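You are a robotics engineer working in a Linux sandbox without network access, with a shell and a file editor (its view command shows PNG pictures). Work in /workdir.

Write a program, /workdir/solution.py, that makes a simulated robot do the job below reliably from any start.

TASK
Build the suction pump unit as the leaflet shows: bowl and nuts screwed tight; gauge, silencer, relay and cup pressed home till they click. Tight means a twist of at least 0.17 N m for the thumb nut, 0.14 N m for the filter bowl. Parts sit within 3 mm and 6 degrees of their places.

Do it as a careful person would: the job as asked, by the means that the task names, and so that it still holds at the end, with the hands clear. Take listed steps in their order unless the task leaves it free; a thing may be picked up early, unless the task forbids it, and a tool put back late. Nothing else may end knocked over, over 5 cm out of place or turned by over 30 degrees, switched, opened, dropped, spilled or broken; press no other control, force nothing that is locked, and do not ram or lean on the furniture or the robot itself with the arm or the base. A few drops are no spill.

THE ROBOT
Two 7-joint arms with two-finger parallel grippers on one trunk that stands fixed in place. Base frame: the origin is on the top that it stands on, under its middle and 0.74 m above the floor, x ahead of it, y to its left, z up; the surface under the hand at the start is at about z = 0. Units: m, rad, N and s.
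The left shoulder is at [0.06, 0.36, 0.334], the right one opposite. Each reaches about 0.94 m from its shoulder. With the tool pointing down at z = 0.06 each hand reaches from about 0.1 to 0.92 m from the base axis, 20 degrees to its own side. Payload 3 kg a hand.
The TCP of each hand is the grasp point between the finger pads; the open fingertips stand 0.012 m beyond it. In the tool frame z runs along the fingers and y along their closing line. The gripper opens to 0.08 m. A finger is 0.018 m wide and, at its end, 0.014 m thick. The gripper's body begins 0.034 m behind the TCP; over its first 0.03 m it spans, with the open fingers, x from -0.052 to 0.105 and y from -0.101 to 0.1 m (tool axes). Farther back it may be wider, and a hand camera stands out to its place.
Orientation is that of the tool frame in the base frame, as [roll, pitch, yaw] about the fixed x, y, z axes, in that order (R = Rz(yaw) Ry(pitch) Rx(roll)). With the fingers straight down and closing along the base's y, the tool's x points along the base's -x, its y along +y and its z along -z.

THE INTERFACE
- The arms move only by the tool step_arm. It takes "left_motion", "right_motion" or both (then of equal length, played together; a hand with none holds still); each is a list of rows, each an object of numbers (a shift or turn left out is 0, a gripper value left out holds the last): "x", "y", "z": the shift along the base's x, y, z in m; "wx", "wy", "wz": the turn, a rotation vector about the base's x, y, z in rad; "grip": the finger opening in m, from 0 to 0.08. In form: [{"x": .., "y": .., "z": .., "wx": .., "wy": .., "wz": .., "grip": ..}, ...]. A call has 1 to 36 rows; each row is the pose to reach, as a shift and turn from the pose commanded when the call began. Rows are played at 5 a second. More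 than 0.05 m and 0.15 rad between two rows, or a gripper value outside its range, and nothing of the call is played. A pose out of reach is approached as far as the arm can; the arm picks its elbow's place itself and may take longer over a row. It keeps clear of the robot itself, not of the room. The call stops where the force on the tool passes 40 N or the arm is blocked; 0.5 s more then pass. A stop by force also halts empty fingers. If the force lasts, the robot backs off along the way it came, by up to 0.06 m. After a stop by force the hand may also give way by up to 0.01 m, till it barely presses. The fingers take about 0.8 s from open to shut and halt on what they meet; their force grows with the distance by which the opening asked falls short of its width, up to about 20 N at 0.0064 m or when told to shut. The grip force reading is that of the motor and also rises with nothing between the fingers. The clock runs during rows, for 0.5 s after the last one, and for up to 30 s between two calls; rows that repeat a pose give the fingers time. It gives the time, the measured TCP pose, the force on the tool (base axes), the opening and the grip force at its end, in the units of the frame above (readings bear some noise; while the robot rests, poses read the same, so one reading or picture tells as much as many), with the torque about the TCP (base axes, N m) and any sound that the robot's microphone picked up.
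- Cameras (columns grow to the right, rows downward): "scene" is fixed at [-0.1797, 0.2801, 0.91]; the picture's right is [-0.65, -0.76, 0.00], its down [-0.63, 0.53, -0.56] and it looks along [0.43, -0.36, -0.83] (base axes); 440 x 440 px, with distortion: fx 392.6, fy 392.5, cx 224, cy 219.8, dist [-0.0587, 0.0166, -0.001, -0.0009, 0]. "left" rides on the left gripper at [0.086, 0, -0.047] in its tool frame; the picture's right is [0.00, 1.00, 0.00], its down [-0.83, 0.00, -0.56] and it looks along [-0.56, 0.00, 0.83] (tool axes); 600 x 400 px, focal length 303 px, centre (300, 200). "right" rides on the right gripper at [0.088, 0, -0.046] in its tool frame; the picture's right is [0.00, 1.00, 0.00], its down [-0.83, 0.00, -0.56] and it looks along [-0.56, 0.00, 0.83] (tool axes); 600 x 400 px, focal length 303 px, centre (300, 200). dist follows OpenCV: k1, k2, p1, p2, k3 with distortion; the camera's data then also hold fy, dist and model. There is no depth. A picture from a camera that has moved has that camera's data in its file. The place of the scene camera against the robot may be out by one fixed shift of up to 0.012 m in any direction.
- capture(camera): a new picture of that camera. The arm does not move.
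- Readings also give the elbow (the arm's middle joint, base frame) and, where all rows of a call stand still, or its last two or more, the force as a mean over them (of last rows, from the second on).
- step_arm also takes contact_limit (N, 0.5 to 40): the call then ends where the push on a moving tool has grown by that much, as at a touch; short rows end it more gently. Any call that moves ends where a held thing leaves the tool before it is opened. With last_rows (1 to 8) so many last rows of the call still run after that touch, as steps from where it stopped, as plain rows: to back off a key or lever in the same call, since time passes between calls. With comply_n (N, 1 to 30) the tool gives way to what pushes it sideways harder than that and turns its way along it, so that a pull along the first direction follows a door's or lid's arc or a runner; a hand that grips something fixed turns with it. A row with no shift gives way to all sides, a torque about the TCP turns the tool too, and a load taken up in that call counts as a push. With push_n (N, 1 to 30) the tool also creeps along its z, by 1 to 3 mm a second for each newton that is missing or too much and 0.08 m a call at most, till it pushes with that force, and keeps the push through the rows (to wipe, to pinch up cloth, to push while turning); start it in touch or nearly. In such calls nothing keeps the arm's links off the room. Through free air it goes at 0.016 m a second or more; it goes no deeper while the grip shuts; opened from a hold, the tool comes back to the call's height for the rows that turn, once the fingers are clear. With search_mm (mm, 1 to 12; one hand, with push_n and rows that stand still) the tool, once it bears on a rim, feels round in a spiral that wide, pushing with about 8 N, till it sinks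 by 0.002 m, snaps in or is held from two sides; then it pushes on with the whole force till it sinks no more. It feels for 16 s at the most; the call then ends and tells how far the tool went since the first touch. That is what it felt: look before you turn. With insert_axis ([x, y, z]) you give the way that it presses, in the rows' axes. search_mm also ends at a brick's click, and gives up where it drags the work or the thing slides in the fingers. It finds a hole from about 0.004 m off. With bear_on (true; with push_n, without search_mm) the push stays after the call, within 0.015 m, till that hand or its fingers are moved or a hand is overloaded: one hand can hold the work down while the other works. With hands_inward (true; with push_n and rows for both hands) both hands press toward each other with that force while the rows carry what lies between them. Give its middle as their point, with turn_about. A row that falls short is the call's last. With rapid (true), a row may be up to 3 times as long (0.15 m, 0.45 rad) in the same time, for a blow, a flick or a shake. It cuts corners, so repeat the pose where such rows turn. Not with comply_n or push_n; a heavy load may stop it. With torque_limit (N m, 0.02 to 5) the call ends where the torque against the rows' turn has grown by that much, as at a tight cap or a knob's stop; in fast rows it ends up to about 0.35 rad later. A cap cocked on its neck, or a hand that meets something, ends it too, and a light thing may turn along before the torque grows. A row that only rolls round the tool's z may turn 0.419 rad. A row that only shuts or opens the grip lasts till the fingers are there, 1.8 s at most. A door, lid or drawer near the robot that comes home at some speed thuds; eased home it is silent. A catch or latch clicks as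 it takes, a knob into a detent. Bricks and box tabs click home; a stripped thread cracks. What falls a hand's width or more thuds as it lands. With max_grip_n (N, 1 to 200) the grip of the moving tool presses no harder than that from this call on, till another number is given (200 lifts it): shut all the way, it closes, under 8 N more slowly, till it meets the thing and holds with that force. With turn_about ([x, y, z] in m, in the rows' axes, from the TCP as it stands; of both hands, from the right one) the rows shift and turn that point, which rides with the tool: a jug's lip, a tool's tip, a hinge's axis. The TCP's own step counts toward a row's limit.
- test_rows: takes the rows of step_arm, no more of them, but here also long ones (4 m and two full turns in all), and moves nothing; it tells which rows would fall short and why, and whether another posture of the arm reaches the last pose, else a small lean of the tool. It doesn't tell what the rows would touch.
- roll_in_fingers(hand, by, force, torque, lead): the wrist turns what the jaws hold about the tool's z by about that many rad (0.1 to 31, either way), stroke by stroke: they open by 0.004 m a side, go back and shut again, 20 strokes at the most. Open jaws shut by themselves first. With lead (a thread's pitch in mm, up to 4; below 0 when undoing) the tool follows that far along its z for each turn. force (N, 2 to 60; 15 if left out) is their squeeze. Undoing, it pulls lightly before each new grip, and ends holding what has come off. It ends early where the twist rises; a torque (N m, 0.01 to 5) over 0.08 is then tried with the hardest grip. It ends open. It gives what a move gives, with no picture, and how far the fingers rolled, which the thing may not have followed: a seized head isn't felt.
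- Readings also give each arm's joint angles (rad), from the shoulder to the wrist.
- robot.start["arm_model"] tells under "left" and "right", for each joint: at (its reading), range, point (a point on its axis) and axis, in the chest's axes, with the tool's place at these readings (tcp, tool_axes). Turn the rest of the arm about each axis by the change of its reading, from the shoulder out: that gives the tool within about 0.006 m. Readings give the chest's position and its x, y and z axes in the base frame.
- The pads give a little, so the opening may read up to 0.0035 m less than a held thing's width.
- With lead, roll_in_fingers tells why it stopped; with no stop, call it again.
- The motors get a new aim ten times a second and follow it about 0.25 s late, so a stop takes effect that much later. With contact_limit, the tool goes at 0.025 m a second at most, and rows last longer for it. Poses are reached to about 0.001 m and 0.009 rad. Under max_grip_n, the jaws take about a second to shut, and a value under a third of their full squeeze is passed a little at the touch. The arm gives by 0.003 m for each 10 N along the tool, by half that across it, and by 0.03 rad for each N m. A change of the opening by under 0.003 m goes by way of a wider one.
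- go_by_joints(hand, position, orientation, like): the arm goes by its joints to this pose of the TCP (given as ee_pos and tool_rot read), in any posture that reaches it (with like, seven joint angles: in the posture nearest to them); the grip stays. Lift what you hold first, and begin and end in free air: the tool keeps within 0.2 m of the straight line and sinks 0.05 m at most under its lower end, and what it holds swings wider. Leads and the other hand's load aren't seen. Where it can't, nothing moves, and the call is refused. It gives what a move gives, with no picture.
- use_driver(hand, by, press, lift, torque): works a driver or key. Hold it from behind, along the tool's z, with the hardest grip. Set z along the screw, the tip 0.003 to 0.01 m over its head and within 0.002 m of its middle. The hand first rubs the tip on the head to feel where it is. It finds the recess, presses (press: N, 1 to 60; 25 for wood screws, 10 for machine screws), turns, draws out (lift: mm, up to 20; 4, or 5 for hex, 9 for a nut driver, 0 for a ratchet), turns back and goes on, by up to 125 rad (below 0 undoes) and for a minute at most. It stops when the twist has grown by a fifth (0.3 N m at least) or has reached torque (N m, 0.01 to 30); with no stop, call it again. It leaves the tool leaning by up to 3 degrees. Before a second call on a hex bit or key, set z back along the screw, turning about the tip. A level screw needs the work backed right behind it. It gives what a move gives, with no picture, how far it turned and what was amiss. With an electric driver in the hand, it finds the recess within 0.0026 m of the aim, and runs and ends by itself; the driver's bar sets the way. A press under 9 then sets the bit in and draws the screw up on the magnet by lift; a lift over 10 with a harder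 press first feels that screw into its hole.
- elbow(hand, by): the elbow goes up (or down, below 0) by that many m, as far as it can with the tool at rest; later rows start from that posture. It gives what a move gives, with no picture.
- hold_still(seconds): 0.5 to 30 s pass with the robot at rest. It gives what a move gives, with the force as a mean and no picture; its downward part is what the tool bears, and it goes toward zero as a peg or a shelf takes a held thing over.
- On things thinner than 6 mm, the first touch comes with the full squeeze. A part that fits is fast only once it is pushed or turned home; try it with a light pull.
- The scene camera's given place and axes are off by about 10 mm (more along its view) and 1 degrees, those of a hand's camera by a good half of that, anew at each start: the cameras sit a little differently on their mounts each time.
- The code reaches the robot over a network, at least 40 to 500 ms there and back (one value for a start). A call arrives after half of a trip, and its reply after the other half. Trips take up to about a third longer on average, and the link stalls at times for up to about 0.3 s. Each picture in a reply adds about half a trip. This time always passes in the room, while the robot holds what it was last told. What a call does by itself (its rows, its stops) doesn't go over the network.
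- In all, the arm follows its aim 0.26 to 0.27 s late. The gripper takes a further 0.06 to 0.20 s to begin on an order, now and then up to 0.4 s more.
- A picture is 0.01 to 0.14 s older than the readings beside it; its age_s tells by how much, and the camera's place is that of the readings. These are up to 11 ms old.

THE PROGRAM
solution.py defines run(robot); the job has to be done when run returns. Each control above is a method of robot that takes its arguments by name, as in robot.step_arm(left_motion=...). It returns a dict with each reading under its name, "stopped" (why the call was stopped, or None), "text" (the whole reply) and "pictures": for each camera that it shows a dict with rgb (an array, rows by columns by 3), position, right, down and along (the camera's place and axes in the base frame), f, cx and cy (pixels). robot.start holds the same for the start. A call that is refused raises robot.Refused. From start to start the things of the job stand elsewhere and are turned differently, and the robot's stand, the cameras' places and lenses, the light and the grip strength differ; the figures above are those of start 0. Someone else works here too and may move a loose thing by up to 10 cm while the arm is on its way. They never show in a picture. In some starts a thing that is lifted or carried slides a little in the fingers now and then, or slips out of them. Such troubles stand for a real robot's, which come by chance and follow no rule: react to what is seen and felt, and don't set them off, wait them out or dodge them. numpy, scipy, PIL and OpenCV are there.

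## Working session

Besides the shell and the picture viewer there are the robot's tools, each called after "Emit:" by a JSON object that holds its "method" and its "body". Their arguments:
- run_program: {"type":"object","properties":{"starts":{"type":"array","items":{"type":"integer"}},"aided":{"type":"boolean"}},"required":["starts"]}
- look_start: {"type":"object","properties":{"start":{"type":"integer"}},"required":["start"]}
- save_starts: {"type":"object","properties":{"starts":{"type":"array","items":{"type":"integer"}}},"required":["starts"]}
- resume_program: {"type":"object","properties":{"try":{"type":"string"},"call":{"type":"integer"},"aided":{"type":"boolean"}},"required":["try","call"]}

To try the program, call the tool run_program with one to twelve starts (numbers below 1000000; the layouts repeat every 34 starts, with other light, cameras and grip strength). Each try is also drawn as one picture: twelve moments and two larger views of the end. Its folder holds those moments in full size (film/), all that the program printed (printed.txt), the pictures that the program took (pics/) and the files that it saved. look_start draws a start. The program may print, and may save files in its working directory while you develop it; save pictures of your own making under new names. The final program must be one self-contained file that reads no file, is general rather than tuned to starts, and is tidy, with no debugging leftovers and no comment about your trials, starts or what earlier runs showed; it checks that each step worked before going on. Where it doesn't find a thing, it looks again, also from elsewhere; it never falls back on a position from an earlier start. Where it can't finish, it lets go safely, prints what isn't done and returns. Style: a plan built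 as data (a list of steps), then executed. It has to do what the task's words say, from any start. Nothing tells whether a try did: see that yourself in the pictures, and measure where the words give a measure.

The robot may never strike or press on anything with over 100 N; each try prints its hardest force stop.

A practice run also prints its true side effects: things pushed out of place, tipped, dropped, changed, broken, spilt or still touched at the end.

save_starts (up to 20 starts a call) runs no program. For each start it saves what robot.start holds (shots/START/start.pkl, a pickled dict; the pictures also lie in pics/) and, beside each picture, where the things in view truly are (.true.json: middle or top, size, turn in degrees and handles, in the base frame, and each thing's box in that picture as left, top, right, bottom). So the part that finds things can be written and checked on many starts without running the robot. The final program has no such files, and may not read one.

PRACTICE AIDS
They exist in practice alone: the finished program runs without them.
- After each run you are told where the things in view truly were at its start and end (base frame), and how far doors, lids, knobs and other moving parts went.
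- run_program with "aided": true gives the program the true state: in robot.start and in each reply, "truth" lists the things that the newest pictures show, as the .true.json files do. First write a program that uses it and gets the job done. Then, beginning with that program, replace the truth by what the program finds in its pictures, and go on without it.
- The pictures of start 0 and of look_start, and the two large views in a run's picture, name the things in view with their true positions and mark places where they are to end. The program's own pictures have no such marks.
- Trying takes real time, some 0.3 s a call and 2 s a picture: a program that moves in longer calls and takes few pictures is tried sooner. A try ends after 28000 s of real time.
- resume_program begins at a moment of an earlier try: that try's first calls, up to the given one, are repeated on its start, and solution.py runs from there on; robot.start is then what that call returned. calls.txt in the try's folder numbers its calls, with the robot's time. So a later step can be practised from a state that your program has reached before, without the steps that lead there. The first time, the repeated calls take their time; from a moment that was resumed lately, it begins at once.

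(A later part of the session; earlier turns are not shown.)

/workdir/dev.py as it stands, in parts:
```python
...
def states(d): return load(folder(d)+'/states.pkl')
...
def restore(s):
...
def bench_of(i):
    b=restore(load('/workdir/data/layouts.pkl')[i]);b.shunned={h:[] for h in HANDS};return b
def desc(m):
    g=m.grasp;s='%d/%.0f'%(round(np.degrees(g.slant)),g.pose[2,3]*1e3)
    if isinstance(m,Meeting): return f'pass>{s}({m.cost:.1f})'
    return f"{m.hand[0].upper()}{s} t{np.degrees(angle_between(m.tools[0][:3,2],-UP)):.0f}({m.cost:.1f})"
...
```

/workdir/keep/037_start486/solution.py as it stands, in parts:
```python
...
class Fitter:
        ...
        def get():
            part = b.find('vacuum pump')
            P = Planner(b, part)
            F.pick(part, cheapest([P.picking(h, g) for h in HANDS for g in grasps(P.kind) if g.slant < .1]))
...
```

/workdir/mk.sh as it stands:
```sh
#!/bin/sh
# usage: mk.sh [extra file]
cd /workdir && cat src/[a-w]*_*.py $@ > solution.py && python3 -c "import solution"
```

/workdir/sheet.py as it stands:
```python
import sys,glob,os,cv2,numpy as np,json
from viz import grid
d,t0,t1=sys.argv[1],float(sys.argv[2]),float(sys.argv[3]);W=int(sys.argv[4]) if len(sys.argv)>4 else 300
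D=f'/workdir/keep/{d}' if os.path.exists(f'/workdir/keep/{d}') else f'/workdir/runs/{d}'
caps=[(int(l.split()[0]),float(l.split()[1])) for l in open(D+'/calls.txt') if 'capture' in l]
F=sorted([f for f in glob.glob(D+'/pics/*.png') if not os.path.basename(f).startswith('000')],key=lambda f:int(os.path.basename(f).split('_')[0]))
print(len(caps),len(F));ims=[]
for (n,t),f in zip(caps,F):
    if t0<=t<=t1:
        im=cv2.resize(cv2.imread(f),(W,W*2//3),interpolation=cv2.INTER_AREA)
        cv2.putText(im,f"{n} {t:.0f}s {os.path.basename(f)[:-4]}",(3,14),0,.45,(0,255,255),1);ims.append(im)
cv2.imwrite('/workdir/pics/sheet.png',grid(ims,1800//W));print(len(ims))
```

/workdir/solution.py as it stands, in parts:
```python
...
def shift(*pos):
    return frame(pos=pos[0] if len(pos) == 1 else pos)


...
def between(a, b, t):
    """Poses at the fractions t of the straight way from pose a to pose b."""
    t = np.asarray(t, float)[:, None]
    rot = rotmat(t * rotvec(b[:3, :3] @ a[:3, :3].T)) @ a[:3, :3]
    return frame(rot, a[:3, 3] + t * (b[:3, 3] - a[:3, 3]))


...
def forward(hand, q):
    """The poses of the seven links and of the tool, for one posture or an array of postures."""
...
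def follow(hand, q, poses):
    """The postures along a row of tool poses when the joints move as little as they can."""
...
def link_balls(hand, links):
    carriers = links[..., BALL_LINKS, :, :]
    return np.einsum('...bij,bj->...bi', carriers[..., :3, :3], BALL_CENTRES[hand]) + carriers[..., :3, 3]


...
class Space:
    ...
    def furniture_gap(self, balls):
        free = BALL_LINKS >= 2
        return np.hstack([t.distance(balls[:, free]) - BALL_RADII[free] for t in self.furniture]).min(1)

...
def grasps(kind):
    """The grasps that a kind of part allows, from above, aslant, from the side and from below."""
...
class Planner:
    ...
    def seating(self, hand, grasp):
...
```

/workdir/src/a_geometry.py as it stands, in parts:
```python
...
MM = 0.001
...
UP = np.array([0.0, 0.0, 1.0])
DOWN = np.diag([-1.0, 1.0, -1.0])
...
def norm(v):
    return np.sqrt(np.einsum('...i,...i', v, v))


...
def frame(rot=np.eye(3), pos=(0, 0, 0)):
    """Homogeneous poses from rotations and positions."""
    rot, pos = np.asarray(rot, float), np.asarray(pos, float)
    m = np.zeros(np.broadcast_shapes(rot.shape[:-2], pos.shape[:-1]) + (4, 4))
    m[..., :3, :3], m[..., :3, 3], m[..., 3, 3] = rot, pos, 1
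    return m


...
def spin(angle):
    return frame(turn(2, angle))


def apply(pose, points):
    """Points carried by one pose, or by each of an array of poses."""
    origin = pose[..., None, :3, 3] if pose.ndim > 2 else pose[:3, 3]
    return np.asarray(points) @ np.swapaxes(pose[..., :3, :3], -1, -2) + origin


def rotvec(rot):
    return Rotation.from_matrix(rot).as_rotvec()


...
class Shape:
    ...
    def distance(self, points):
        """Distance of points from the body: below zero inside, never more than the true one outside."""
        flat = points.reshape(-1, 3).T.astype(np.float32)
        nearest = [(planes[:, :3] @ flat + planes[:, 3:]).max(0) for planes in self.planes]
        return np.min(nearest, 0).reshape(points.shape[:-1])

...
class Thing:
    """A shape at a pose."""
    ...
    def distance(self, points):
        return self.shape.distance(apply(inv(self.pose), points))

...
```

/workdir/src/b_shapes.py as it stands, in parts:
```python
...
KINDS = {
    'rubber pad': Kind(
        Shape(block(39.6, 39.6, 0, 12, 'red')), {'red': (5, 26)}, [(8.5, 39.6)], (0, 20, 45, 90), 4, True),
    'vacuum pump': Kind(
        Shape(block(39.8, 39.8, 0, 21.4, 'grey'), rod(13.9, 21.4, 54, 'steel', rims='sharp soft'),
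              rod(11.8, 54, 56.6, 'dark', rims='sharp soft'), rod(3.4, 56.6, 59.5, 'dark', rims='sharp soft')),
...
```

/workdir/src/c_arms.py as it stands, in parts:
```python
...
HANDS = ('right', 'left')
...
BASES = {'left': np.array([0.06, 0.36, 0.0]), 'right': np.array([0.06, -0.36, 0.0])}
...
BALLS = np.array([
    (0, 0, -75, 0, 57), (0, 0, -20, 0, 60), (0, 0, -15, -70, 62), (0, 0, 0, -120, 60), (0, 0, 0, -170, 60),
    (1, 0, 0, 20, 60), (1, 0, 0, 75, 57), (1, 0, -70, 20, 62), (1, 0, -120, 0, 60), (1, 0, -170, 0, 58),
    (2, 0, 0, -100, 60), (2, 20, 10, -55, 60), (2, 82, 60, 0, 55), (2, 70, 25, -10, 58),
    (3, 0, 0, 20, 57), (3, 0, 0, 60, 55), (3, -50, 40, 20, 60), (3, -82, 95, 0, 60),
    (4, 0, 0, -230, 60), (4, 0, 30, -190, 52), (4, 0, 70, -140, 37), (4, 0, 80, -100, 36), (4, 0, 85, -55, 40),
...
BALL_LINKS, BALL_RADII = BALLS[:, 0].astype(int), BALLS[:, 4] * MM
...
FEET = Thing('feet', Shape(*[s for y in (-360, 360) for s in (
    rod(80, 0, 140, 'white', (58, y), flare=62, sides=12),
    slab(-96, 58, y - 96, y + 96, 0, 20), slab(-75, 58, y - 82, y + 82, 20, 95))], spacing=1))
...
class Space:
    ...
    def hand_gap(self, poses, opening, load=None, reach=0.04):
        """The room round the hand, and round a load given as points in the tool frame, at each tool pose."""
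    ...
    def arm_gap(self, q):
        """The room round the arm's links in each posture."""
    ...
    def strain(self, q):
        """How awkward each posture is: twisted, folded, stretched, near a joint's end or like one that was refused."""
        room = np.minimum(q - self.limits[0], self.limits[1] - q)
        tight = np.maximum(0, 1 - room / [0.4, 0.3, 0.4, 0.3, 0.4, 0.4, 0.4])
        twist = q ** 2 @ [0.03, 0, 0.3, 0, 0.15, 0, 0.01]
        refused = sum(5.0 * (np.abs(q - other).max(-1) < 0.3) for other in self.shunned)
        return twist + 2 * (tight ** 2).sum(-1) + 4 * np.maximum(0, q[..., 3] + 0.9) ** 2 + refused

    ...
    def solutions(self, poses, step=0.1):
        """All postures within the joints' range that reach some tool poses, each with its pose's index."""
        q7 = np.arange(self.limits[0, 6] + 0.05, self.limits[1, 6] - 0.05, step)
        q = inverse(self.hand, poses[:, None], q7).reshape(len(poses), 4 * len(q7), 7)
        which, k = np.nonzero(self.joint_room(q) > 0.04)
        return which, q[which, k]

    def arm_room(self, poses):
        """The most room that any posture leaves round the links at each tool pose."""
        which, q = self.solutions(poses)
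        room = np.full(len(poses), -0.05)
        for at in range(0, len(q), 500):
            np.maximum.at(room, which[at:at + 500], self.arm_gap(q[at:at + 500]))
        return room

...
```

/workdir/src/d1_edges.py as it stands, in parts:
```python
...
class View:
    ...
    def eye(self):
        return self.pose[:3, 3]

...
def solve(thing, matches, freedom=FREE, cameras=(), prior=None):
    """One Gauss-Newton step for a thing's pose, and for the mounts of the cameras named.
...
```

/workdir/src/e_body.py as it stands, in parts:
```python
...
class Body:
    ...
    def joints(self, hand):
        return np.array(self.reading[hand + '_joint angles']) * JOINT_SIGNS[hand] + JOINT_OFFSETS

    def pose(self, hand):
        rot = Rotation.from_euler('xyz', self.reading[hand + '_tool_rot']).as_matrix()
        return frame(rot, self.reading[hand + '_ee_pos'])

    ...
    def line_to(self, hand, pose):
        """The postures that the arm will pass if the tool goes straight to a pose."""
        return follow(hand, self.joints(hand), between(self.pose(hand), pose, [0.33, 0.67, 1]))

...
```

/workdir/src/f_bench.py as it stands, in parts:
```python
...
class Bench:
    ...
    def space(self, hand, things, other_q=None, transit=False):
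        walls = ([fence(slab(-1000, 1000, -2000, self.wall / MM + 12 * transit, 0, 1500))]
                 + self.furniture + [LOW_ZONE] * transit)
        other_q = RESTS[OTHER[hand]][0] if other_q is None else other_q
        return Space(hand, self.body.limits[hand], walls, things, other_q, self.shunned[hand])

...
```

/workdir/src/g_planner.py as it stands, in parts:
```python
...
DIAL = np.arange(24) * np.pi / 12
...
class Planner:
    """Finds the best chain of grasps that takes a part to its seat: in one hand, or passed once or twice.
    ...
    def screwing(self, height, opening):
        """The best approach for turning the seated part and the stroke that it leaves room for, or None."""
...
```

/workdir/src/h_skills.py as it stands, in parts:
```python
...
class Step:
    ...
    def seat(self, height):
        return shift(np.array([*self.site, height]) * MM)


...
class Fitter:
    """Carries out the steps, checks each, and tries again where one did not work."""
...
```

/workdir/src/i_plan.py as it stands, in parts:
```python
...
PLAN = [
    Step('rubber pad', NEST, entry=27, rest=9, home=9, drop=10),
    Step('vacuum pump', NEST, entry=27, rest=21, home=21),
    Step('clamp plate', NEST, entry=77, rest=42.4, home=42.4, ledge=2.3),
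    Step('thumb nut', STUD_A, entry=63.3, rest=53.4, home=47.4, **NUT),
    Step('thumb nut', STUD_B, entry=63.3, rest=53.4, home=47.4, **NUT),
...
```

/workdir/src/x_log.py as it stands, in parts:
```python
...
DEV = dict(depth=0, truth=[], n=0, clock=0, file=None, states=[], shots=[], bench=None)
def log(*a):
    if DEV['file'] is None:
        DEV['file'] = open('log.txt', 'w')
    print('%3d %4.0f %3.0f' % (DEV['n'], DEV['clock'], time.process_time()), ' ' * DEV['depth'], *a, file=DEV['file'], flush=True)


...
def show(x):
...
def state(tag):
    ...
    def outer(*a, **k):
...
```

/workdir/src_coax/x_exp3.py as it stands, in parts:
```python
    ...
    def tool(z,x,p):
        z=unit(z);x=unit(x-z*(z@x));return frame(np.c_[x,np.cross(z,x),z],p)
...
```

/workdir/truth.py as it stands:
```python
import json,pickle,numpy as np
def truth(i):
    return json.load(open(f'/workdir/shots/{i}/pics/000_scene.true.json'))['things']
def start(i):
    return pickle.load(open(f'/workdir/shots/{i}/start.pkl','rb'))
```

```bash
cd /workdir && cat > t130.py <<'E'
from dev import *
for i in (12,22,15,16,21,23):
    b=bench_of(i);print('layout',i,b.chassis.pose[:2,3],'wall',b.wall,[t.pose[:2,3] for t in b.furniture[:2]])
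    b.leads={}
    for k,st in enumerate(PLAN[:9]):
        part=Thing(st.part,KINDS[st.part].shape,st.seat(st.home))
        if st.finish=='screw':
            b.fitted.append(part)
            r=Planner(b,part,b.chassis.pose@st.seat(st.home)).screwing(st.grip*MM,KINDS[st.part].holds[0][1]*MM+0.0075)
            print('  ',st.part,r and (r[0].hand,round(r[0].cost,1),r[1]))
        else: b.fitted.append(part)
E
timeout 200 python3 t130.py
```

```text
layout 12 [ 0.263 -0.229] wall -0.6390000000000728 [array([ 0.609, -0.24 ]), array([0.424, 0.176])]
   thumb nut ('left', np.float64(1.4), 1.65)
   thumb nut ('left', np.float64(1.4), 1.65)
   thumb nut None
   filter bowl ('left', np.float64(0.6), 1.65)
layout 22 [ 0.272 -0.227] wall -0.6400000000000727 [array([ 0.626, -0.3  ]), array([0.475, 0.176])]
   thumb nut ('left', np.float64(1.4), 1.65)
   thumb nut ('left', np.float64(1.4), 1.65)
   thumb nut None
   filter bowl ('left', np.float64(0.2), 1.65)
layout 15 [ 0.31 -0.57] wall -0.9910000000000341 [array([ 0.622, -0.7  ]), array([ 0.476, -0.174])]
   thumb nut ('right', np.float64(3.4), 1.65)
   thumb nut ('right', np.float64(1.7), 1.65)
   thumb nut ('right', np.float64(1.3), 2.5)
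   filter bowl ('right', np.float64(1.6), 2.5)
layout 16 [ 0.299 -0.171] wall -0.5890000000000783 [array([ 0.626, -0.104]), array([0.476, 0.226])]
   thumb nut ('left', np.float64(1.4), 1.65)
   thumb nut ('left', np.float64(1.4), 1.65)
   thumb nut ('left', np.float64(1.2), 2.5)
   filter bowl ('left', np.float64(0.0), 2.5)
layout 21 [ 0.311 -0.47 ] wall -0.8900000000000452 [array([ 0.637, -0.385]), array([ 0.475, -0.074])]
   thumb nut ('left', np.float64(1.4), 1.65)
   thumb nut ('right', np.float64(3.4), 1.65)
   thumb nut ('right', np.float64(3.1), 2.5)
   filter bowl ('right', np.float64(3.7), 1.65)
layout 23 [ 0.31 -0.37] wall -0.7880000000000564 [array([ 0.654, -0.4  ]), array([0.475, 0.026])]
   thumb nut ('left', np.float64(1.4), 1.65)
   thumb nut ('left', np.float64(1.4), 1.65)
   thumb nut ('right', np.float64(4.9), 1.65)
   filter bowl ('right', np.float64(5.5), 1.65)
```

```bash
cd /workdir && cat > t131.py <<'E'
from dev import *
for i in (12,22):
    b=bench_of(i);b.leads={}
    for k,st in enumerate(PLAN[:8]):
        part=Thing(st.part,KINDS[st.part].shape,st.seat(st.home));b.fitted.append(part)
    P=Planner(b,part,b.chassis.pose@st.seat(st.home));op=KINDS[st.part].holds[0][1]*MM+0.0075
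    for hand in HANDS:
        sp=P.space(hand);tools=P.seat@spin(DIAL)@frame(DOWN,st.grip*MM*UP)
        print(i,hand,'gaps',np.round(sp.hand_gap(tools,op,reach=0.008)*1e3,1))
        print('  room',np.round(sp.arm_room(tools)*1e3))
        w,q=sp.solutions(tools);print('  n',len(q),'wrist',norm(apply(tools,[[0,0,-0.207]])[:,0]-BASES[hand]-0.334*UP).max())
E
timeout 100 python3 t131.py; for d in $(ls keep | grep -E '^0(19|2[3-9]|3[0-7])_'); do n=${d#*start}; m=$((n%34)); case $m in 12|22|15|16|21|23) echo "$d L$m $(cat keep/$d/printed.txt | head -c 60 | tr '\n' ' ') | $(grep -a 'screwing' keep/$d/log.txt | sed -n 3p | cut -c1-100)";; esac; done
```

```text
12 right gaps [-40.6 -41.6 -39.1 -24.3  -2.9 -25.9 -44.3 -45.8 -42.1 -21.7  -6.9 -27.5 -40.6 -41.6 -39.1 -24.3  -2.9   3.4   3.4   3.4   3.4   3.4  -6.9 -27.5]
  room [-15. -13. -15. -12. -15. -12. -16. -17. -16. -15. -11. -13. -15. -13. -15. -15. -13. -12. -11. -13. -14. -12. -12. -14.]
  n 516 wrist 0.1701053998018456
12 left gaps [-40.6 -41.6 -39.1 -24.3  -2.9 -25.9 -44.3 -45.8 -42.1 -21.7  -6.9 -27.5 -40.6 -41.6 -39.1 -24.3  -2.9   3.4   3.4   3.4   3.4   3.4  -6.9 -27.5]
  room [  4.  -0.   3.   5.  10.  14.   7.   0. -28. -50.  11.   5.  -4.  -8.  -4.   5.  13.   7.  12.  16.   9.  13.   6.   6.]
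  n 341 wrist 0.6997490955428382
22 right gaps [-32.8 -35.3 -34.4 -21.9  -1.8 -16.5 -36.3 -40.  -38.6 -21.1   2.7 -18.4 -32.8 -35.3 -34.4 -21.9  -1.8   3.4   3.4   3.4   3.4   3.4   2.7 -18.4]
  room [ -8.  -7.  -9.  -1.   0.   2.  -7. -11. -11.  -0.   2.  -2.  -8.  -7.  -9.  -1.   3.   2.   1.  -2.   1.   2.   2.   1.]
  n 608 wrist 0.17629937607295817
22 left gaps [-32.8 -35.3 -34.4 -21.9  -1.8 -16.5 -36.3 -40.  -38.6 -21.1   2.7 -18.4 -32.8 -35.3 -34.4 -21.9  -1.8   3.4   3.4   3.4   3.4   3.4   2.7 -18.4]
  room [  6.   6.   6.   6.  20.  13.  17.  10. -19. -44.  21.   5.   4.  -1.   1.   5.  13.  18.  22.  15.  19.  12.  17.  12.]
  n 345 wrist 0.6976263073985705
019_start46 L12  | 
019_start49 L15  | 
019_start50 L16  | 
019_start55 L21  | 
019_start56 L22  | 
024_start117 L15 CRASH  | 
024_start125 L23  | 
025_start148 L12 Stopped: the thumb nut is not tight. Not done: thumb nut, fi | 242  583  40    screwing 0.0138 0.0307 = (l:g0/13.8/w31 t0 c1.8, 1.65)
025_start151 L15 Stopped: the hands have no room at the vacuum gauge. Not don | 415  916  49    screwing 0.0138 0.0307 = (r:g0/13.8/w31 t0 c2.1, 1.65)
029_start216 L12 The pump unit is built.  | 531 1229  72    screwing 0.015 0.0307 = (l:g0/15.0/w31 t0 c1.4, 1.05)
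029_start219 L15 The pump unit is built.  | 457  959  60    screwing 0.015 0.0307 = (r:g0/15.0/w31 t0 c1.3, 2.5)
029_start220 L16 The pump unit is built.  | 445  998  70    screwing 0.015 0.0307 = (l:g0/15.0/w31 t0 c1.0, 2.5)
029_start225 L21 The pump unit is built.  | 563 1432 110    screwing 0.015 0.0307 = (r:g0/15.0/w31 t0 c3.1, 2.5)
029_start226 L22 The pump unit is built.  | 628 1400  72    screwing 0.015 0.0307 = (l:g0/15.0/w31 t0 c1.2, 1.05)
029_start227 L23 The pump unit is built.  | 482 1041  60    screwing 0.015 0.0307 = (r:g0/15.0/w31 t0 c4.9, 1.65)
```

```bash
cd /workdir && sed -n '/def hover/,/def come_down/p' keep/030_start252/solution.py; python3 sheet.py keep/041_start1043 880 960 >/dev/null 2>&1; ls keep/041_start1043/film | tail -8; grep -n "" keep/041_start1043/calls.txt | sed -n '372,399p' | awk '{printf "%s:%s ", $2, substr($4,1,1)}'
```

```text
    def hover(self, approach):
        """Brings a hand high above one of the tool poses of an approach, and tells which pose that is."""
        bench, body, hand = self.bench, self.body, approach.hand
        bench.park(OTHER[hand])
        if not bench.held:
            body.grip(hand, approach.opening)
        k = bench.travel(hand, approach.hovers, bench.held.grasp.load if bench.held else None)
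        tool, top = approach.tools[k], forward(hand, approach.hovers[k])[7, :3, 3]
        if not body.reaches(hand, tool):
            self.balk(hand, tool, 'the arm cannot go down there')
        self.exits[hand] = top, unit(top - tool[:3, 3])
        return tool

    def balk(self, hand, tool, reason):
        """Gives up a tool pose, so that the next plan takes another one if it can."""
        way = between(self.body.pose(hand), tool, [0.3, 0.6, 1])
        self.bench.shunned[hand].append(follow(hand, self.body.joints(hand), way)[-1])
        raise Trouble(reason)

    def come_down(self, hand, tool):
04_166s.png
05_234s.png
06_293s.png
07_411s.png
08_573s.png
09_751s.png
10_842s.png
11_954s.png
895.2:s 897.9:s 899.1:s 904.2:s 905.9:g 909.2:g 912.0:g 913.9:g 915.5:g 917.0:g 918.6:g 920.2:g 921.7:g 923.2:g 924.8:g 927.5:g 929.4:g 932.2:g 932.5:t 936.8:s 941.4:s 943.2:s 948.4:s 953.5:g 
```

```bash
cd /workdir && cat > t132.py <<'E'
from dev import *
for i,k0 in ((23,5),(16,5),(21,6),(15,0)):
    b=bench_of(i);b.leads={}
    for st in PLAN[:k0]: b.fitted.append(Thing(st.part,KINDS[st.part].shape,st.seat(st.home)))
    st=PLAN[k0];part=Thing(st.part,KINDS[st.part].shape,shift(0.3,0.1,0))
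    P=Planner(b,part,b.chassis.pose@st.seat(st.rest),st.drop*MM);n=0
    for g in grasps(KINDS[st.part]):
        if g.slant>0.8: continue
        a=P.seating('right',g)
        if not a: continue
        q=a.hovers[0];top=forward('right',q)[7]
        line=follow('right',q,between(top,a.tools[0],[0.33,0.67,1]))
        print(i,desc(a),q,'gap',b.space('right',[]).furniture_gap(link_balls('right',forward('right',line))),line[-1])
        n+=1
        if n>3: break
E
timeout 100 python3 t132.py
cat > t133.py <<'E'
import sys
from dev import *
src=open(sys.argv[1]).read().split('# ================================================================ development')[0]
exec(src)
for i in (12,22):
    b=bench_of(i);b.leads={}
    for k,st in enumerate(PLAN[:8]):
        part=Thing(st.part,KINDS[st.part].shape,st.seat(st.home));b.fitted.append(part)
    r=Planner(b,part,b.chassis.pose@st.seat(st.home)).screwing(st.grip*MM,KINDS[st.part].holds[0][1]*MM+0.0075)
    print(sys.argv[1],i,r and (r[0].hand,round(r[0].cost,1),r[1]))
E
python3 t133.py keep/029_start216/solution.py; python3 t133.py keep/030_start252/solution.py; diff <(sed -n '/^def descent/,/^def cheapest/p' keep/029_start216/solution.py) <(sed -n '/^def descent/,/^def cheapest/p' keep/solution_v8.py); diff <(sed -n '/^RESTS/,+2p;/def arm_gap/,/def joint_room/p;/def choices/,/def roomier/p' keep/029_start216/solution.py) <(sed -n '/^RESTS/,+2p;/def arm_gap/,/def joint_room/p;/def choices/,/def roomier/p' keep/solution_v8.py)
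```

```text
23 R45/20 t45(5.9) [-2.108  0.551  0.777 -2.732 -2.556  3.658  0.445] gap [0.062 0.049 0.038] [-2.008  0.809  0.609 -2.634 -2.651  3.504  0.405]
23 R45/22 t45(5.9) [-2.111  0.541  0.777 -2.732 -2.555  3.67   0.443] gap [0.064 0.05  0.039] [-2.011  0.799  0.609 -2.635 -2.651  3.513  0.405]
23 R45/24 t45(3.2) [-0.629  0.001  0.15  -2.701  0.033  1.917 -3.122] gap [0.186 0.186 0.175] [-0.63   0.229  0.141 -2.681 -0.002  2.122 -3.097]
23 R30/20 t30(2.2) [-0.305 -0.195 -0.111 -2.894 -0.116  2.177 -3.198] gap [0.228 0.228 0.221] [-0.3    0.081 -0.113 -2.878 -0.105  2.438 -3.198]
16 R45/24 t45(3.6) [ 0.029 -0.097  0.101 -2.834  0.451  1.998 -2.91 ] gap [0.126 0.127 0.129] [ 0.039  0.166  0.112 -2.8    0.507  2.216 -2.998]
16 R30/20 t30(2.4) [ 0.183 -0.221  0.245 -2.915  0.111  2.175 -3.153] gap [0.146 0.151 0.155] [ 0.157  0.07   0.245 -2.9    0.032  2.445 -3.096]
16 R30/22 t30(2.3) [ 0.159 -0.228  0.271 -2.91   0.118  2.163 -3.159] gap [0.147 0.151 0.154] [ 0.129  0.062  0.273 -2.897  0.032  2.434 -3.097]
16 R30/25 t30(2.3) [ 0.127 -0.235  0.304 -2.905  0.128  2.152 -3.167] gap [0.148 0.151 0.153] [ 0.093  0.054  0.309 -2.894  0.032  2.423 -3.097]
21 R30/20 t30(2.1) [-0.896 -0.17   0.232 -2.864  0.27   2.185 -2.987] gap [0.228 0.215 0.202] [-0.902  0.119  0.235 -2.845  0.256  2.454 -2.997]
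21 R30/22 t30(2.0) [-0.891 -0.175  0.224 -2.859  0.267  2.175 -2.985] gap [0.229 0.216 0.203] [-0.896  0.11   0.228 -2.842  0.255  2.443 -2.997]
21 R30/25 t30(1.9) [-0.676 -0.169  0.188 -2.843 -0.105  2.164 -3.298] gap [0.231 0.217 0.205] [-0.701  0.108  0.178 -2.825 -0.222  2.41  -3.196]
21 R15/20 t15(2.5) [ 0.418  0.002 -0.537 -2.814  2.401  3.531 -0.993] gap [0.229 0.214 0.201] [ 0.672  0.358 -0.666 -2.83   2.25   3.197 -0.645]
15 R15/12 t15(3.1) [-0.636 -0.09   0.086 -2.827  0.426  2.556 -2.498] gap [0.169 0.154 0.138] [-0.629  0.244  0.13  -2.763  0.654  2.813 -2.711]
15 R15/15 t15(2.9) [-0.617 -0.1    0.063 -2.827  0.415  2.547 -2.491] gap [0.171 0.155 0.14 ] [-0.605  0.232  0.106 -2.764  0.655  2.801 -2.711]
15 R0/10 t0(3.1) [-0.386 -0.126 -0.129 -2.936 -0.05   2.81   1.105] gap [0.174 0.159 0.143] [-0.439  0.257 -0.008 -2.875  0.204  3.131  0.92 ]
15 R0/12 t0(3.1) [-0.386 -0.139 -0.13  -2.936 -0.054  2.798  1.107] gap [0.176 0.16  0.145] [-0.431  0.244 -0.017 -2.878  0.202  3.121  0.922]
keep/029_start216/solution.py 12 None
keep/029_start216/solution.py 22 None
keep/030_start252/solution.py 12 None
keep/030_start252/solution.py 22 None
1c1
< def descent(space, grasp, tools, opening, rise, costs=0.0, ways=UP, turning=0.0):
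---
> def descent(space, grasp, tools, opening, rise, costs=0.0, ways=UP, turning=0.0, least=0.0008):
10c10
<         live = np.flatnonzero(gaps > 0.0008)
---
>         live = np.flatnonzero(gaps > least)
12,13c12,14
<             gaps[live] = np.minimum(gaps[live], space.hand_gap(shift(height * ways[live]) @ tools[live], opening, reach=0.008))
<     costs = costs + pinch(gaps, 0.0008)
---
>             gaps[live] = np.minimum(gaps[live],
>                                     space.hand_gap(shift(height * ways[live]) @ tools[live], opening, reach=0.008))
>     costs = costs + pinch(gaps, least)
7c7
<         balls = link_balls(links)
---
>         balls = link_balls(self.hand, links)
13c13
<                 (norm(balls[:, :, None] - self.balls) - self.radii).min(2) - BALL_RADII - 0.02,
---
>                 (norm(balls[:, :, None] - self.balls) - self.radii).min(2) - BALL_RADII - 0.02 * free,
16c16,20
<         return np.hstack(gaps + [t.distance(balls[:, free]) - BALL_RADII[free] for t in self.furniture]).min(1)
---
>         return np.minimum(np.hstack(gaps).min(1), self.furniture_gap(balls))
> 
>     def furniture_gap(self, balls):
>         free = BALL_LINKS >= 2
>         return np.hstack([t.distance(balls[:, free]) - BALL_RADII[free] for t in self.furniture]).min(1)
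```

```bash
cd /workdir && grep -a -c "cannot go down" keep/0[23]*/log.txt | grep -v ':0' | tr '\n' ' '; echo; f=$(grep -a -l " TEST " keep/03*/log.txt | head -1); echo $f; grep -a " TEST " $f | head -3 | cut -c1-330; n=$(grep -a " TEST " $f | head -1 | awk '{print $1}'); grep -E "^($((n-1))|$n|$((n+1))) " $(dirname $f)/calls.txt; grep -a -E "best.*(valve coil|filter element)|best hold|best None" keep/029_start227/log.txt | cut -c1-150 | sed -n 9,16p; grep -n "^def between" -A6 keep/solution_v8.py; grep -n "^def rotvec" -A4 keep/solution_v8.py;  grep -n "^def unit" -A3 keep/solution_v8.py; head -3 keep/041_start1043/calls.txt
```

```text
keep/027_start170/log.txt:15 keep/027_start171/log.txt:17 keep/027_start177/log.txt:4 keep/027_start184/log.txt:11 keep/029_start216/log.txt:1 keep/030_start244/log.txt:10 
keep/030_start244/log.txt
377  977 137     TEST right hand would fall short: row 6, 7 (row 6: the arm would meet the robot's body; short by 0.014 m and 0.0 rad; no clear posture reaches the last pose from here; it does with the tool turned by [0.052, 0.244, -0.052] rad about the base axes)
394 1040 175     TEST right hand would fall short: row 7 (row 7: the arm would meet the robot's body; short by 0.007 m and 0.0 rad; no clear posture reaches the last pose from here; it does with the tool turned by [0.052, 0.244, -0.052] rad about the base axes)
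410 1103 206     TEST right hand would fall short: row 6, 7 (row 6: the arm would meet the robot's body; short by 0.007 m and 0.0 rad; no clear posture reaches the last pose from here; it does with the tool turned by [0.052, 0.244, -0.052] rad about the base axes)
376 976.7 s step_arm
377 977.1 s test_rows
378 980.0 s step_arm
253  551  40   best None = (l:g0/14.0/w23 t0 c0.9, l:g0/14.0/w23 t0 c0.5)
265  577  40   best hold left g0/13.8/w23 = (l:g0/13.8/w23 t0 c0.5)
337  744  47   best None = (l:g15/20.0/w28 t15 c0.9, l:g15/20.0/w28 t15 c1.0)
349  774  47   best hold left g15/19.6/w28 = (l:g15/19.6/w28 t15 c1.0)
390  858  54   best None = (l:g30/19.9/w19 t30 c1.3, l:g30/19.9/w19 t30 c1.6)
403  889  54   best hold left g30/20.7/w19 = (l:g30/20.7/w19 t30 c1.6)
429  941  58   best None = (l:g15/16.8/w23 t15 c1.0, l:g15/16.8/w23 t15 c0.9)
440  967  58   best hold left g15/16.4/w23 = (l:g15/16.4/w23 t15 c0.9)
120:def between(a, b, t):
121-    """Poses at the fractions t of the straight way from pose a to pose b."""
122-    t = np.asarray(t, float)[:, None]
123-    rot = rotmat(t * rotvec(b[:3, :3] @ a[:3, :3].T)) @ a[:3, :3]
124-    return frame(rot, a[:3, 3] + t * (b[:3, 3] - a[:3, 3]))
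125-
126-
--
1788:def between_pads(points):
1789-    return (np.abs(points[..., 0]) < 0.0105) & (points[..., 2] < 0.013)
1790-
1791-
1792-def span_of(points, tools):
1793-    """The opening with which the fingers pass some points freely on their way along each tool's axis."""
1794-    points = apply(inv(tools), points)
80:def rotvec(rot):
81-    return Rotation.from_matrix(rot).as_rotvec()
82-
83-
84-def rotmat(vec):
41:def unit(v):
42-    v = np.asarray(v, float)
43-    return v / np.maximum(norm(v), 1e-12)[..., None]
44-
1 1.4 s go_by_joints
2 3.5 s go_by_joints
3 5.7 s go_by_joints
```

```bash
cd /workdir && sed -i "s/'right'/'left'/g" t132.py && sed -i "s/if n>3: break/if n>7: break/; s/if g.slant>0.8/if g.slant>0.55/" t132.py && timeout 100 python3 t132.py | cut -c1-190
```

```text
23 L30/20 t30(2.5) [-0.801  1.271 -0.851 -1.076  0.728  2.503  0.335] gap [0.186 0.183 0.167] [-0.849  1.401 -0.816 -0.98   0.74   2.559  0.373]
23 L30/22 t30(2.4) [-0.798  1.256 -0.841 -1.09   0.713  2.509  0.338] gap [0.187 0.183 0.172] [-0.845  1.386 -0.805 -0.999  0.727  2.566  0.373]
23 L30/25 t30(2.4) [-0.796  1.243 -0.833 -1.104  0.699  2.514  0.34 ] gap [0.186 0.182 0.177] [-0.841  1.371 -0.796 -1.017  0.714  2.573  0.373]
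23 L30/20 t30(3.0) [-0.823  1.227 -0.788 -1.124  0.894  2.564  3.056] gap [0.19  0.185 0.174] [-0.871  1.358 -0.743 -1.028  0.915  2.626  3.073]
23 L30/22 t30(2.9) [-0.824  1.21  -0.773 -1.139  0.875  2.572  3.059] gap [0.188 0.19  0.177] [-0.871  1.341 -0.728 -1.047  0.897  2.635  3.073]
23 L30/25 t30(2.7) [-0.691  1.38  -1.102 -1.12   1.275  2.41   2.955] gap [0.172 0.159 0.152] [-0.742  1.492 -1.052 -1.032  1.306  2.483  2.973]
23 L30/26 t30(2.5) [-0.802  1.256 -0.844 -1.082  0.712  2.501  0.338] gap [0.188 0.184 0.173] [-0.848  1.384 -0.809 -0.993  0.726  2.559  0.373]
23 L30/28 t30(2.4) [-0.799  1.242 -0.836 -1.096  0.698  2.506  0.34 ] gap [0.187 0.182 0.178] [-0.844  1.369 -0.799 -1.011  0.713  2.566  0.373]
16 L30/20 t30(1.5) [-0.958  0.549 -0.31  -2.132 -0.134  3.161  0.453] gap [0.256 0.244 0.232] [-0.977  0.72  -0.289 -2.076 -0.117  3.273  0.473]
16 L30/22 t30(1.5) [-0.924  0.544 -0.327 -2.141 -0.02   3.16   0.358] gap [0.258 0.245 0.233] [-0.966  0.712 -0.279 -2.086 -0.004  3.272  0.371]
16 L30/25 t30(1.5) [-0.918  0.536 -0.332 -2.148 -0.02   3.158  0.358] gap [0.259 0.247 0.234] [-0.962  0.703 -0.282 -2.094 -0.004  3.271  0.371]
16 L15/20 t15(0.7) [-1.11   0.529 -0.143 -1.993  0.003  2.77   0.274] gap [0.264 0.251 0.239] [-1.126  0.678 -0.125 -1.958  0.017  2.884  0.272]
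16 L15/23 t15(0.7) [-1.109  0.521 -0.144 -1.997  0.002  2.766  0.274] gap [0.266 0.253 0.241] [-1.124  0.67  -0.126 -1.963  0.017  2.881  0.272]
16 L15/26 t15(0.7) [-1.107  0.514 -0.146 -2.     0.002  2.762  0.275] gap [0.267 0.255 0.242] [-1.122  0.662 -0.127 -1.969  0.017  2.878  0.272]
16 L0/20 t0(0.6) [-0.835  0.651 -0.471 -1.771  0.389  2.329  0.007] gap [0.267 0.255 0.242] [-0.875  0.779 -0.415 -1.747  0.449  2.43  -0.028]
16 L0/23 t0(0.6) [-0.831  0.647 -0.475 -1.771  0.388  2.324  0.008] gap [0.269 0.256 0.244] [-0.872  0.773 -0.42  -1.749  0.448  2.426 -0.028]
```

```bash
cd /workdir && cat > src/x_exp13.py <<'E'


plain_balk = Fitter.balk
def logged_balk(self, hand, tool, reason):
    line = self.body.line_to(hand, tool)
    sp = self.bench.space(hand, [])
    balls = link_balls(hand, forward(hand, line))
    log('BALK', hand, reason, 'q', self.body.joints(hand), 'at', show(self.body.pose(hand)), 'to', show(tool), 'line', line[-1],
        'gaps', [round(float((t.distance(balls[:, BALL_LINKS >= 2]) - BALL_RADII[BALL_LINKS >= 2]).min()), 3) for t in sp.furniture])
    state('balk')
    DEV['balks'] = DEV.get('balks', 0) + ('cannot' in reason)
    if DEV['balks'] > 2:
        raise SystemExit
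    plain_balk(self, hand, tool, reason)
Fitter.balk = logged_balk
E
./mk.sh src/x_log.py src/x_exp13.py; cat > t134.py <<'E'
from dev import *
for d in ('029_start216','029_start226'):
    S=states(d);s=[s for s in S if s['tag'].startswith('measure') and len(s['fitted'])==8][0];b=restore(s);st=PLAN[7]
    print(d,b.chassis.pose[:3,3],[(t.name,t.pose[2,3].round(4)) for t in b.fitted])
    P=Planner(b,b.fitted[-1],b.chassis.pose@st.seat(st.home));op=KINDS[st.part].holds[0][1]*MM+0.0075
    r=P.screwing(st.grip*MM,op);print(r and (r[0].hand,r[0].cost,r[1],r[0].hovers))
    sp=P.space('left');tools=P.seat@spin(DIAL)@frame(DOWN,st.grip*MM*UP)
    w,q=sp.solutions(tools[17:22]);k=np.argsort(-sp.arm_gap(q))[:5]
    for qq in list(q[k])+list(q[np.argsort(sp.strain(q))[:3]]):
        links=forward('left',qq[None]);balls=link_balls('left',links);far=BALL_LINKS>=4
        D=norm(balls[:,:,None]-sp.balls)-sp.radii-BALL_RADII[:,None];i,j=np.unravel_index(D[0].argmin(),D[0].shape)
        print(qq,'gap %.3f'%sp.arm_gap(qq[None])[0],'feet %.3f'%(FEET.distance(balls[:,far])-BALL_RADII[far]-0.035).min(),'other %.3f'%(D.min()-0.02),BALLS[i],BALLS[j] if j<len(BALLS) else j)
E
(timeout 100 python3 t134.py > o1.txt 2>&1 &)
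```

```text
(no output)
```

Emit:
{"method": "run_program", "body": {"starts": [1043,1035], "aided": false}}

```text
start 1043: the program ran to its end; ended at 1778 s after 745 calls; force stops 0; side effects: none; picture: runs/042_start1043/film.png
truly, at the start (base frame, m): pump chassis middle [0.31, -0.37, 0.041], turned -90.0 degrees; rubber pad middle [0.255, -0.206, 0.014], turned 115.0 degrees; vacuum pump middle [0.361, -0.209, 0.038], turned 131.0 degrees; clamp plate middle [0.43, -0.12, 0.023], turned -90.0 degrees; filter element middle [0.462, -0.408, 0.015], turned -65.0 degrees; valve coil middle [0.47, -0.355, 0.015], turned 83.0 degrees; thumb nut middle [0.422, -0.299, 0.007], turned -157.0 degrees; thumb nut middle [0.431, -0.251, 0.007], turned 120.0 degrees; thumb nut middle [0.159, -0.036, 0.007], turned -24.0 degrees; filter bowl middle [0.157, -0.599, 0.024], turned 67.0 degrees; vacuum gauge middle [0.197, -0.404, 0.021], turned 0.0 degrees; bronze silencer middle [0.469, -0.312, 0.022], turned 5.0 degrees; relay middle [0.177, -0.193, 0.016], turned -120.0 degrees; suction cup middle [0.478, -0.707, 0.014], turned 51.0 degrees; small parts board middle [0.335, -0.595, 0.014], turned -90.0 degrees; leaflet middle [0.651, -0.395, 0.154], turned -91.0 degrees
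truly, at the end (base frame, m): pump chassis middle [0.31, -0.369, 0.041], turned -90.0 degrees; rubber pad middle [0.353, -0.32, 0.015], turned -91.0 degrees; vacuum pump middle [0.353, -0.318, 0.051], turned 90.0 degrees; clamp plate middle [0.352, -0.318, 0.045], turned -90.0 degrees; filter element middle [0.268, -0.393, 0.048], turned -153.0 degrees; valve coil middle [0.268, -0.46, 0.052], turned -12.0 degrees; thumb nut middle [0.352, -0.369, 0.054], turned -99.0 degrees; thumb nut middle [0.353, -0.269, 0.054], turned 138.0 degrees; thumb nut middle [0.268, -0.46, 0.073], turned -22.0 degrees; filter bowl middle [0.268, -0.393, 0.049], turned 132.0 degrees; vacuum gauge middle [0.269, -0.323, 0.038], turned 9.0 degrees; bronze silencer middle [0.352, -0.421, 0.037], turned 66.0 degrees; relay middle [0.352, -0.466, 0.035], turned 90.0 degrees; suction cup middle [0.269, -0.27, 0.047], turned 105.0 degrees
The pump unit is built.

start 1035: the program ran to its end; ended at 253 s after 115 calls; force stops 0; side effects: none; picture: runs/042_start1035/film.png
truly, at the start (base frame, m): pump chassis middle [0.31, -0.57, 0.041], turned -90.0 degrees; rubber pad middle [0.228, -0.293, 0.014], turned -25.0 degrees; vacuum pump middle [0.367, -0.328, 0.038], turned 38.0 degrees; clamp plate middle [0.43, -0.32, 0.023], turned -90.0 degrees; filter element middle [0.159, -0.921, 0.015], turned 10.0 degrees; valve coil middle [0.157, -0.791, 0.015], turned 52.0 degrees; thumb nut middle [0.435, -0.17, 0.007], turned 35.0 degrees; thumb nut middle [0.408, -0.416, 0.015], turned -131.0 degrees; thumb nut middle [0.296, -0.262, 0.015], turned 165.0 degrees; filter bowl middle [0.177, -0.596, 0.024], turned 156.0 degrees; vacuum gauge middle [0.182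, -0.508, 0.021], turned 158.0 degrees; bronze silencer middle [0.407, -0.697, 0.022], turned 0.0 degrees; relay middle [0.457, -0.592, 0.016], turned 146.0 degrees; suction cup middle [0.42, -0.906, 0.014], turned -59.0 degrees; red plug middle [0.41, -0.054, 0.008], turned -90.0 degrees; red plug middle [0.41, -0.126, 0.008], turned -90.0 degrees
truly, at the end (base frame, m): pump chassis middle [0.31, -0.57, 0.041], turned -90.0 degrees; rubber pad middle [0.28, -0.369, 0.014], turned -25.0 degrees; vacuum pump middle [0.367, -0.328, 0.038], turned 38.0 degrees; clamp plate middle [0.43, -0.32, 0.023], turned -90.0 degrees; thumb nut middle [0.435, -0.17, 0.007], turned 35.0 degrees; thumb nut middle [0.408, -0.416, 0.015], turned -131.0 degrees; thumb nut middle [0.296, -0.262, 0.015], turned 165.0 degrees; filter bowl middle [0.177, -0.596, 0.024], turned 156.0 degrees; vacuum gauge middle [0.182, -0.508, 0.021], turned 158.0 degrees; bronze silencer middle [0.407, -0.697, 0.022], turned 0.0 degrees; suction cup middle [0.42, -0.906, 0.014], turned -59.0 degrees; large parts board middle [0.345, -0.32, 0.01], turned -90.0 degrees; red plug middle [0.41, -0.126, 0.008], turned -90.0 degrees; red lead middle [0.293, -0.09, 0.003]; red plug middle [0.41, -0.054, 0.008], turned -90.0 degrees; yellow plug middle [0.41, 0.014, 0.008], turned -90.0 degrees
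```

```bash
cd /workdir; cp -r runs/042_* keep/; cat o1.txt; for s in 1043 1035; do echo == $s; grep -a -E "WALL|BALK|best |!!|DEVI|REFUS|snatch|TEST" keep/042_start$s/log.txt | tail -n 16 | cut -c1-330; done
```

```text
029_start216 [ 0.265 -0.227  0.   ] [('rubber pad', np.float64(0.009)), ('vacuum pump', np.float64(0.021)), ('clamp plate', np.float64(0.0424)), ('thumb nut', np.float64(0.0484)), ('thumb nut', np.float64(0.0477)), ('valve coil', np.float64(0.0366)), ('filter element', np.float64(0.0328)), ('thumb nut', np.float64(0.0725))]
None
[-0.471  1.403 -1.31  -1.495  1.378  1.814  0.973] gap 0.018 feet 0.034 other 0.018 [ 4.  0. 80.  0. 52.] [ 1.  0.  0. 75. 57.]
[-0.511  1.282 -1.184 -1.503  1.236  1.919  0.473] gap 0.015 feet 0.034 other 0.015 [ 4.  0. 80.  0. 52.] [ 1.  0.  0. 75. 57.]
[-0.534  1.23  -1.126 -1.507  1.171  1.964  1.273] gap 0.013 feet 0.034 other 0.013 [ 4.  0. 80.  0. 52.] [ 1.  0.  0. 75. 57.]
[-0.57   1.164 -1.047 -1.513  1.084  2.022  0.773] gap 0.011 feet 0.034 other 0.011 [ 4.  0. 80.  0. 52.] [ 1.  0.  0. 75. 57.]
[-0.592  1.13  -1.004 -1.517  1.036  2.051  1.573] gap 0.009 feet 0.032 other 0.009 [ 4.  0. 80.  0. 52.] [ 1.  0.  0. 75. 57.]
[-1.247  0.777 -0.106 -1.585  0.105  2.356  0.973] gap -0.039 feet 0.034 other -0.039 [ 4.  0. 80.  0. 52.] [ 1.  0.  0. 75. 57.]
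[-1.305  0.774 -0.039 -1.585  0.038  2.358  1.273] gap -0.042 feet 0.034 other -0.042 [ 4.  0. 80.  0. 52.] [ 1.  0.  0. 75. 57.]
[-1.397  0.775  0.07  -1.585 -0.07   2.357  1.073] gap -0.048 feet 0.034 other -0.048 [ 4.  0. 80.  0. 52.] [ 1.  0.  0. 75. 57.]
029_start226 [ 0.272 -0.225  0.   ] [('rubber pad', np.float64(0.009)), ('vacuum pump', np.float64(0.021)), ('clamp plate', np.float64(0.0424)), ('thumb nut', np.float64(0.0493)), ('thumb nut', np.float64(0.0493)), ('valve coil', np.float64(0.0366)), ('filter element', np.float64(0.0328)), ('thumb nut', np.float64(0.0725))]
None
[-0.458  1.405 -1.314 -1.504  1.383  1.812  1.273] gap 0.022 feet 0.039 other 0.022 [ 4.  0. 80.  0. 52.] [ 1.  0.  0. 75. 57.]
[-0.498  1.282 -1.187 -1.511  1.239  1.919  0.773] gap 0.020 feet 0.039 other 0.020 [ 4.  0. 80.  0. 52.] [ 1.  0.  0. 75. 57.]
[-0.521  1.23  -1.13  -1.516  1.175  1.964  1.573] gap 0.018 feet 0.033 other 0.018 [ 4.  0. 80.  0. 52.] [ 1.  0.  0. 75. 57.]
[-0.557  1.163 -1.051 -1.522  1.087  2.022  1.073] gap 0.015 feet 0.039 other 0.015 [ 4.  0. 80.  0. 52.] [ 1.  0.  0. 75. 57.]
[-0.592  1.109 -0.982 -1.529  1.012  2.069  0.573] gap 0.013 feet 0.039 other 0.013 [ 4.  0. 80.  0. 52.] [ 1.  0.  0. 75. 57.]
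[-1.327  0.768 -0.004 -1.595  0.004  2.363  1.073] gap -0.040 feet 0.039 other -0.040 [ 4.  0. 80.  0. 52.] [ 1.  0.  0. 75. 57.]
[-1.177  0.778 -0.18  -1.592  0.178  2.354  0.973] gap -0.031 feet 0.039 other -0.031 [ 4.  0. 80.  0. 52.] [ 1.  0.  0. 75. 57.]
[-1.234  0.772 -0.112 -1.594  0.111  2.359  1.273] gap -0.034 feet 0.039 other -0.034 [ 4.  0. 80.  0. 52.] [ 1.  0.  0. 75. 57.]
== 1043
437 1059  96    REFUSED go_by_joints was refused: it found no way there; nothing moved [ 0.5  -0.07 -0.48  2.83  2.45 -0.47 -0.91]
511 1239 107   best None = (r:g30/34.9/w35 t30 c1.1, r:g30/34.9/w35 t30 c2.8)
521 1268 108   best hold right g30/34.7/w35 = (r:g30/34.7/w35 t30 c2.8)
576 1401 114   best None = (l:g15/31.0/w16 t15 c0.3, l:g15/31.0/w16 t15 c0.8)
589 1430 114   best hold left g15/30.2/w16 = (l:g15/30.2/w16 t15 c0.8)
589 1430 114    REFUSED go_by_joints was refused: it found no way there; nothing moved [ 1.08  1.08  0.23  0.98 -0.22  0.84 -3.17]
590 1435 114    REFUSED go_by_joints was refused: it found no way there; nothing moved [ 1.08  1.08  0.23  0.98 -0.22  0.84 -3.17]
612 1484 119   best None = None
612 1484 122    snatching  = l:None t21 c3.5
637 1553 124   best None = (l:g0/34.0/w42 t0 c0.1, l:g0/34.0/w42 t0 c0.8)
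648 1579 125   best hold left g0/34.4/w42 = (l:g0/34.4/w42 t0 c0.8)
672 1634 129   best None = (r:g15/25.0/w27 t15 c0.3, r:g15/25.0/w27 t15 c3.0)
682 1660 129   best hold right g15/24.7/w27 = (r:g15/24.7/w27 t15 c2.9)
684 1665 130    REFUSED go_by_joints was refused: it found no way there; nothing moved [ 1.3  -0.02 -0.42  2.83  2.47 -0.44 -0.85]
709 1713 134   best None = (r:g30/27.1/w25 t30 c2.2, r:g30/27.1/w25 t30 c1.8)
718 1735 134   best hold right g30/26.6/w25 = (r:g30/26.6/w25 t30 c1.8)
== 1035
 59  102  26  WALL -0.990 <chassis [310 -570 41] t0 y-90> <stand [626 -702 156] t0 y-89> <panel [525 56 52] t0 y0> <board [335 -795 14] t0 y-90> <board [345 -320 10] t0 y-90>
 69  142  29   best None = None
 69  142  34    snatching  = l:None t15 c2.0
 94  204  42   best None = (r:g15/15.3/w40 t15 c3.9, r:g15/15.3/w40 t15 c2.9)
 97  217  42    BALK right the arm cannot go down there q [-0.789 -0.005  0.237 -2.864 -2.428  3.545  0.778] at [279.7 -371.0 120.5] to [279.6 -370.6 23.3] line [nan nan nan nan nan nan nan] gaps [nan, nan, nan, nan]
 97  217  42   !! pick  the arm cannot go down there
102  226  45   best None = (r:g15/15.3/w40 t15 c3.9, r:g15/15.3/w40 t15 c2.9)
106  235  45    BALK right the arm cannot go down there q [-0.784 -0.002  0.227 -2.864 -2.423  3.545  0.77 ] at [279.7 -370.9 120.1] to [279.4 -370.4 23.3] line [nan nan nan nan nan nan nan] gaps [nan, nan, nan, nan]
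106  235  45   !! pick  the arm cannot go down there
111  244  48   best None = (r:g15/15.3/w40 t15 c3.9, r:g15/15.3/w40 t15 c2.9)
115  253  48    BALK right the arm cannot go down there q [-0.805  0.     0.243 -2.868 -2.416  3.545  0.749] at [279.0 -371.2 120.0] to [279.5 -370.4 23.3] line [nan nan nan nan nan nan nan] gaps [nan, nan, nan, nan]
```

```bash
cd /workdir && cat > t135.py <<'E'
from dev import *
import dev
s=[s for s in states('042_start1035') if s['tag']=='balk'][0];b=restore(s);body=b.body;h='right'
q=body.joints(h);P=body.pose(h);F=forward(h,q)[7]
print('model off',(F-P)[:3,3],rotvec(F[:3,:3]@P[:3,:3].T))
goal=shift(0,0,-0.097)@P
for pose in between(P,goal,[.33,.67,1]):
    for _ in range(5):
        links=forward(h,q);axes,tool=links[:7,:3,2],links[7]
        J=np.hstack([np.cross(axes,tool[:3,3]-links[:7,:3,3]),axes]).T
        miss=np.r_[pose[:3,3]-tool[:3,3],rotvec(pose[:3,:3]@tool[:3,:3].T)]
        q=q+J.T@np.linalg.solve(J@J.T+1e-4*np.eye(6),miss);print('%.4f'%norm(miss[:3]),end=' ')
    print(q,np.linalg.svd(J)[1][-1])
print(body.line_to(h,goal))
for d in ('029_start216','029_start226'):
    S=states(d);s=[s for s in S if s['tag'].startswith('measure') and len(s['fitted'])==8]
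    for one in s[:3]:
        b=restore(one);q=b.body.joints('left');sp=b.space('left',[]);top=forward('left',q)[7]
        line=follow('left',q,shift(np.outer([0,.33,.67,1],-0.05*UP))@top)
        print(d,one['n'],q,top[:3,3],sp.arm_gap(line))
E
timeout 60 python3 t135.py; grep -a -B3 -A1 "cannot go down" keep/029_start216/log.txt | cut -c1-300
```

```text
model off [ 0. -0.  0.] [-0.    -0.001  0.001]
0.0321 0.0043 0.0006 0.0000 0.0000 [-0.865  0.115  0.236 -2.902 -2.221  3.43   0.472] 0.04187540207104618
0.0330 0.0061 0.0083 0.0015 0.0000 [-1.469  0.32   0.696 -2.967 -1.941  3.185  0.016] 0.036268756564637405
0.0320 0.0324 0.0045 0.0001 0.0000 [-1.574  0.566  0.731 -2.903 -2.117  2.984  0.092] 0.08801380373340131
[[-0.865  0.115  0.236 -2.902 -2.222  3.43   0.472]
 [   nan    nan    nan    nan    nan    nan    nan]
 [   nan    nan    nan    nan    nan    nan    nan]]
029_start216 525 [-0.995  0.674 -0.342 -1.672 -0.087  2.379  1.429] [ 0.222 -0.317  0.142] [-0.008 -0.011 -0.011 -0.009]
029_start216 590 [-0.651  0.942 -0.897 -1.55   0.812  2.086  0.609] [ 0.22  -0.318  0.132] [-0.009 -0.007 -0.004  0.002]
029_start226 623 [-1.044  0.677 -0.272 -1.646 -0.169  2.33   1.525] [ 0.227 -0.314  0.139] [-0.003 -0.006 -0.007 -0.005]
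029_start226 684 [-0.679  0.908 -0.841 -1.552  0.752  2.107  0.679] [ 0.225 -0.316  0.132] [-0.008 -0.006 -0.003  0.002]
423 1026  67    REFUSED go_by_joints was refused: it found no way there; nothing moved [ 0.66  0.44  1.03  2.33 -0.54  0.93 -2.94]
425 1033  67       . l rows6 [-107.7 15.7 -33.0] lim8 > [4.5 -93.7 121.8] F [ 1. -1.  0.] o39.5 g0   
426 1033  67    TEST left hand would fall short: row 2, 3, 4, 5, 6 (row 2: the arm would meet the robot's body; short by 0.008 m and 0.0 rad; no clear posture reaches the last pose from here; it does with the tool turned by [-0.122, 0.227, 0.052] rad about the base axes)
426 1033  67   !! pick  the arm cannot go down there
426 1033  67   find thumb nut
```

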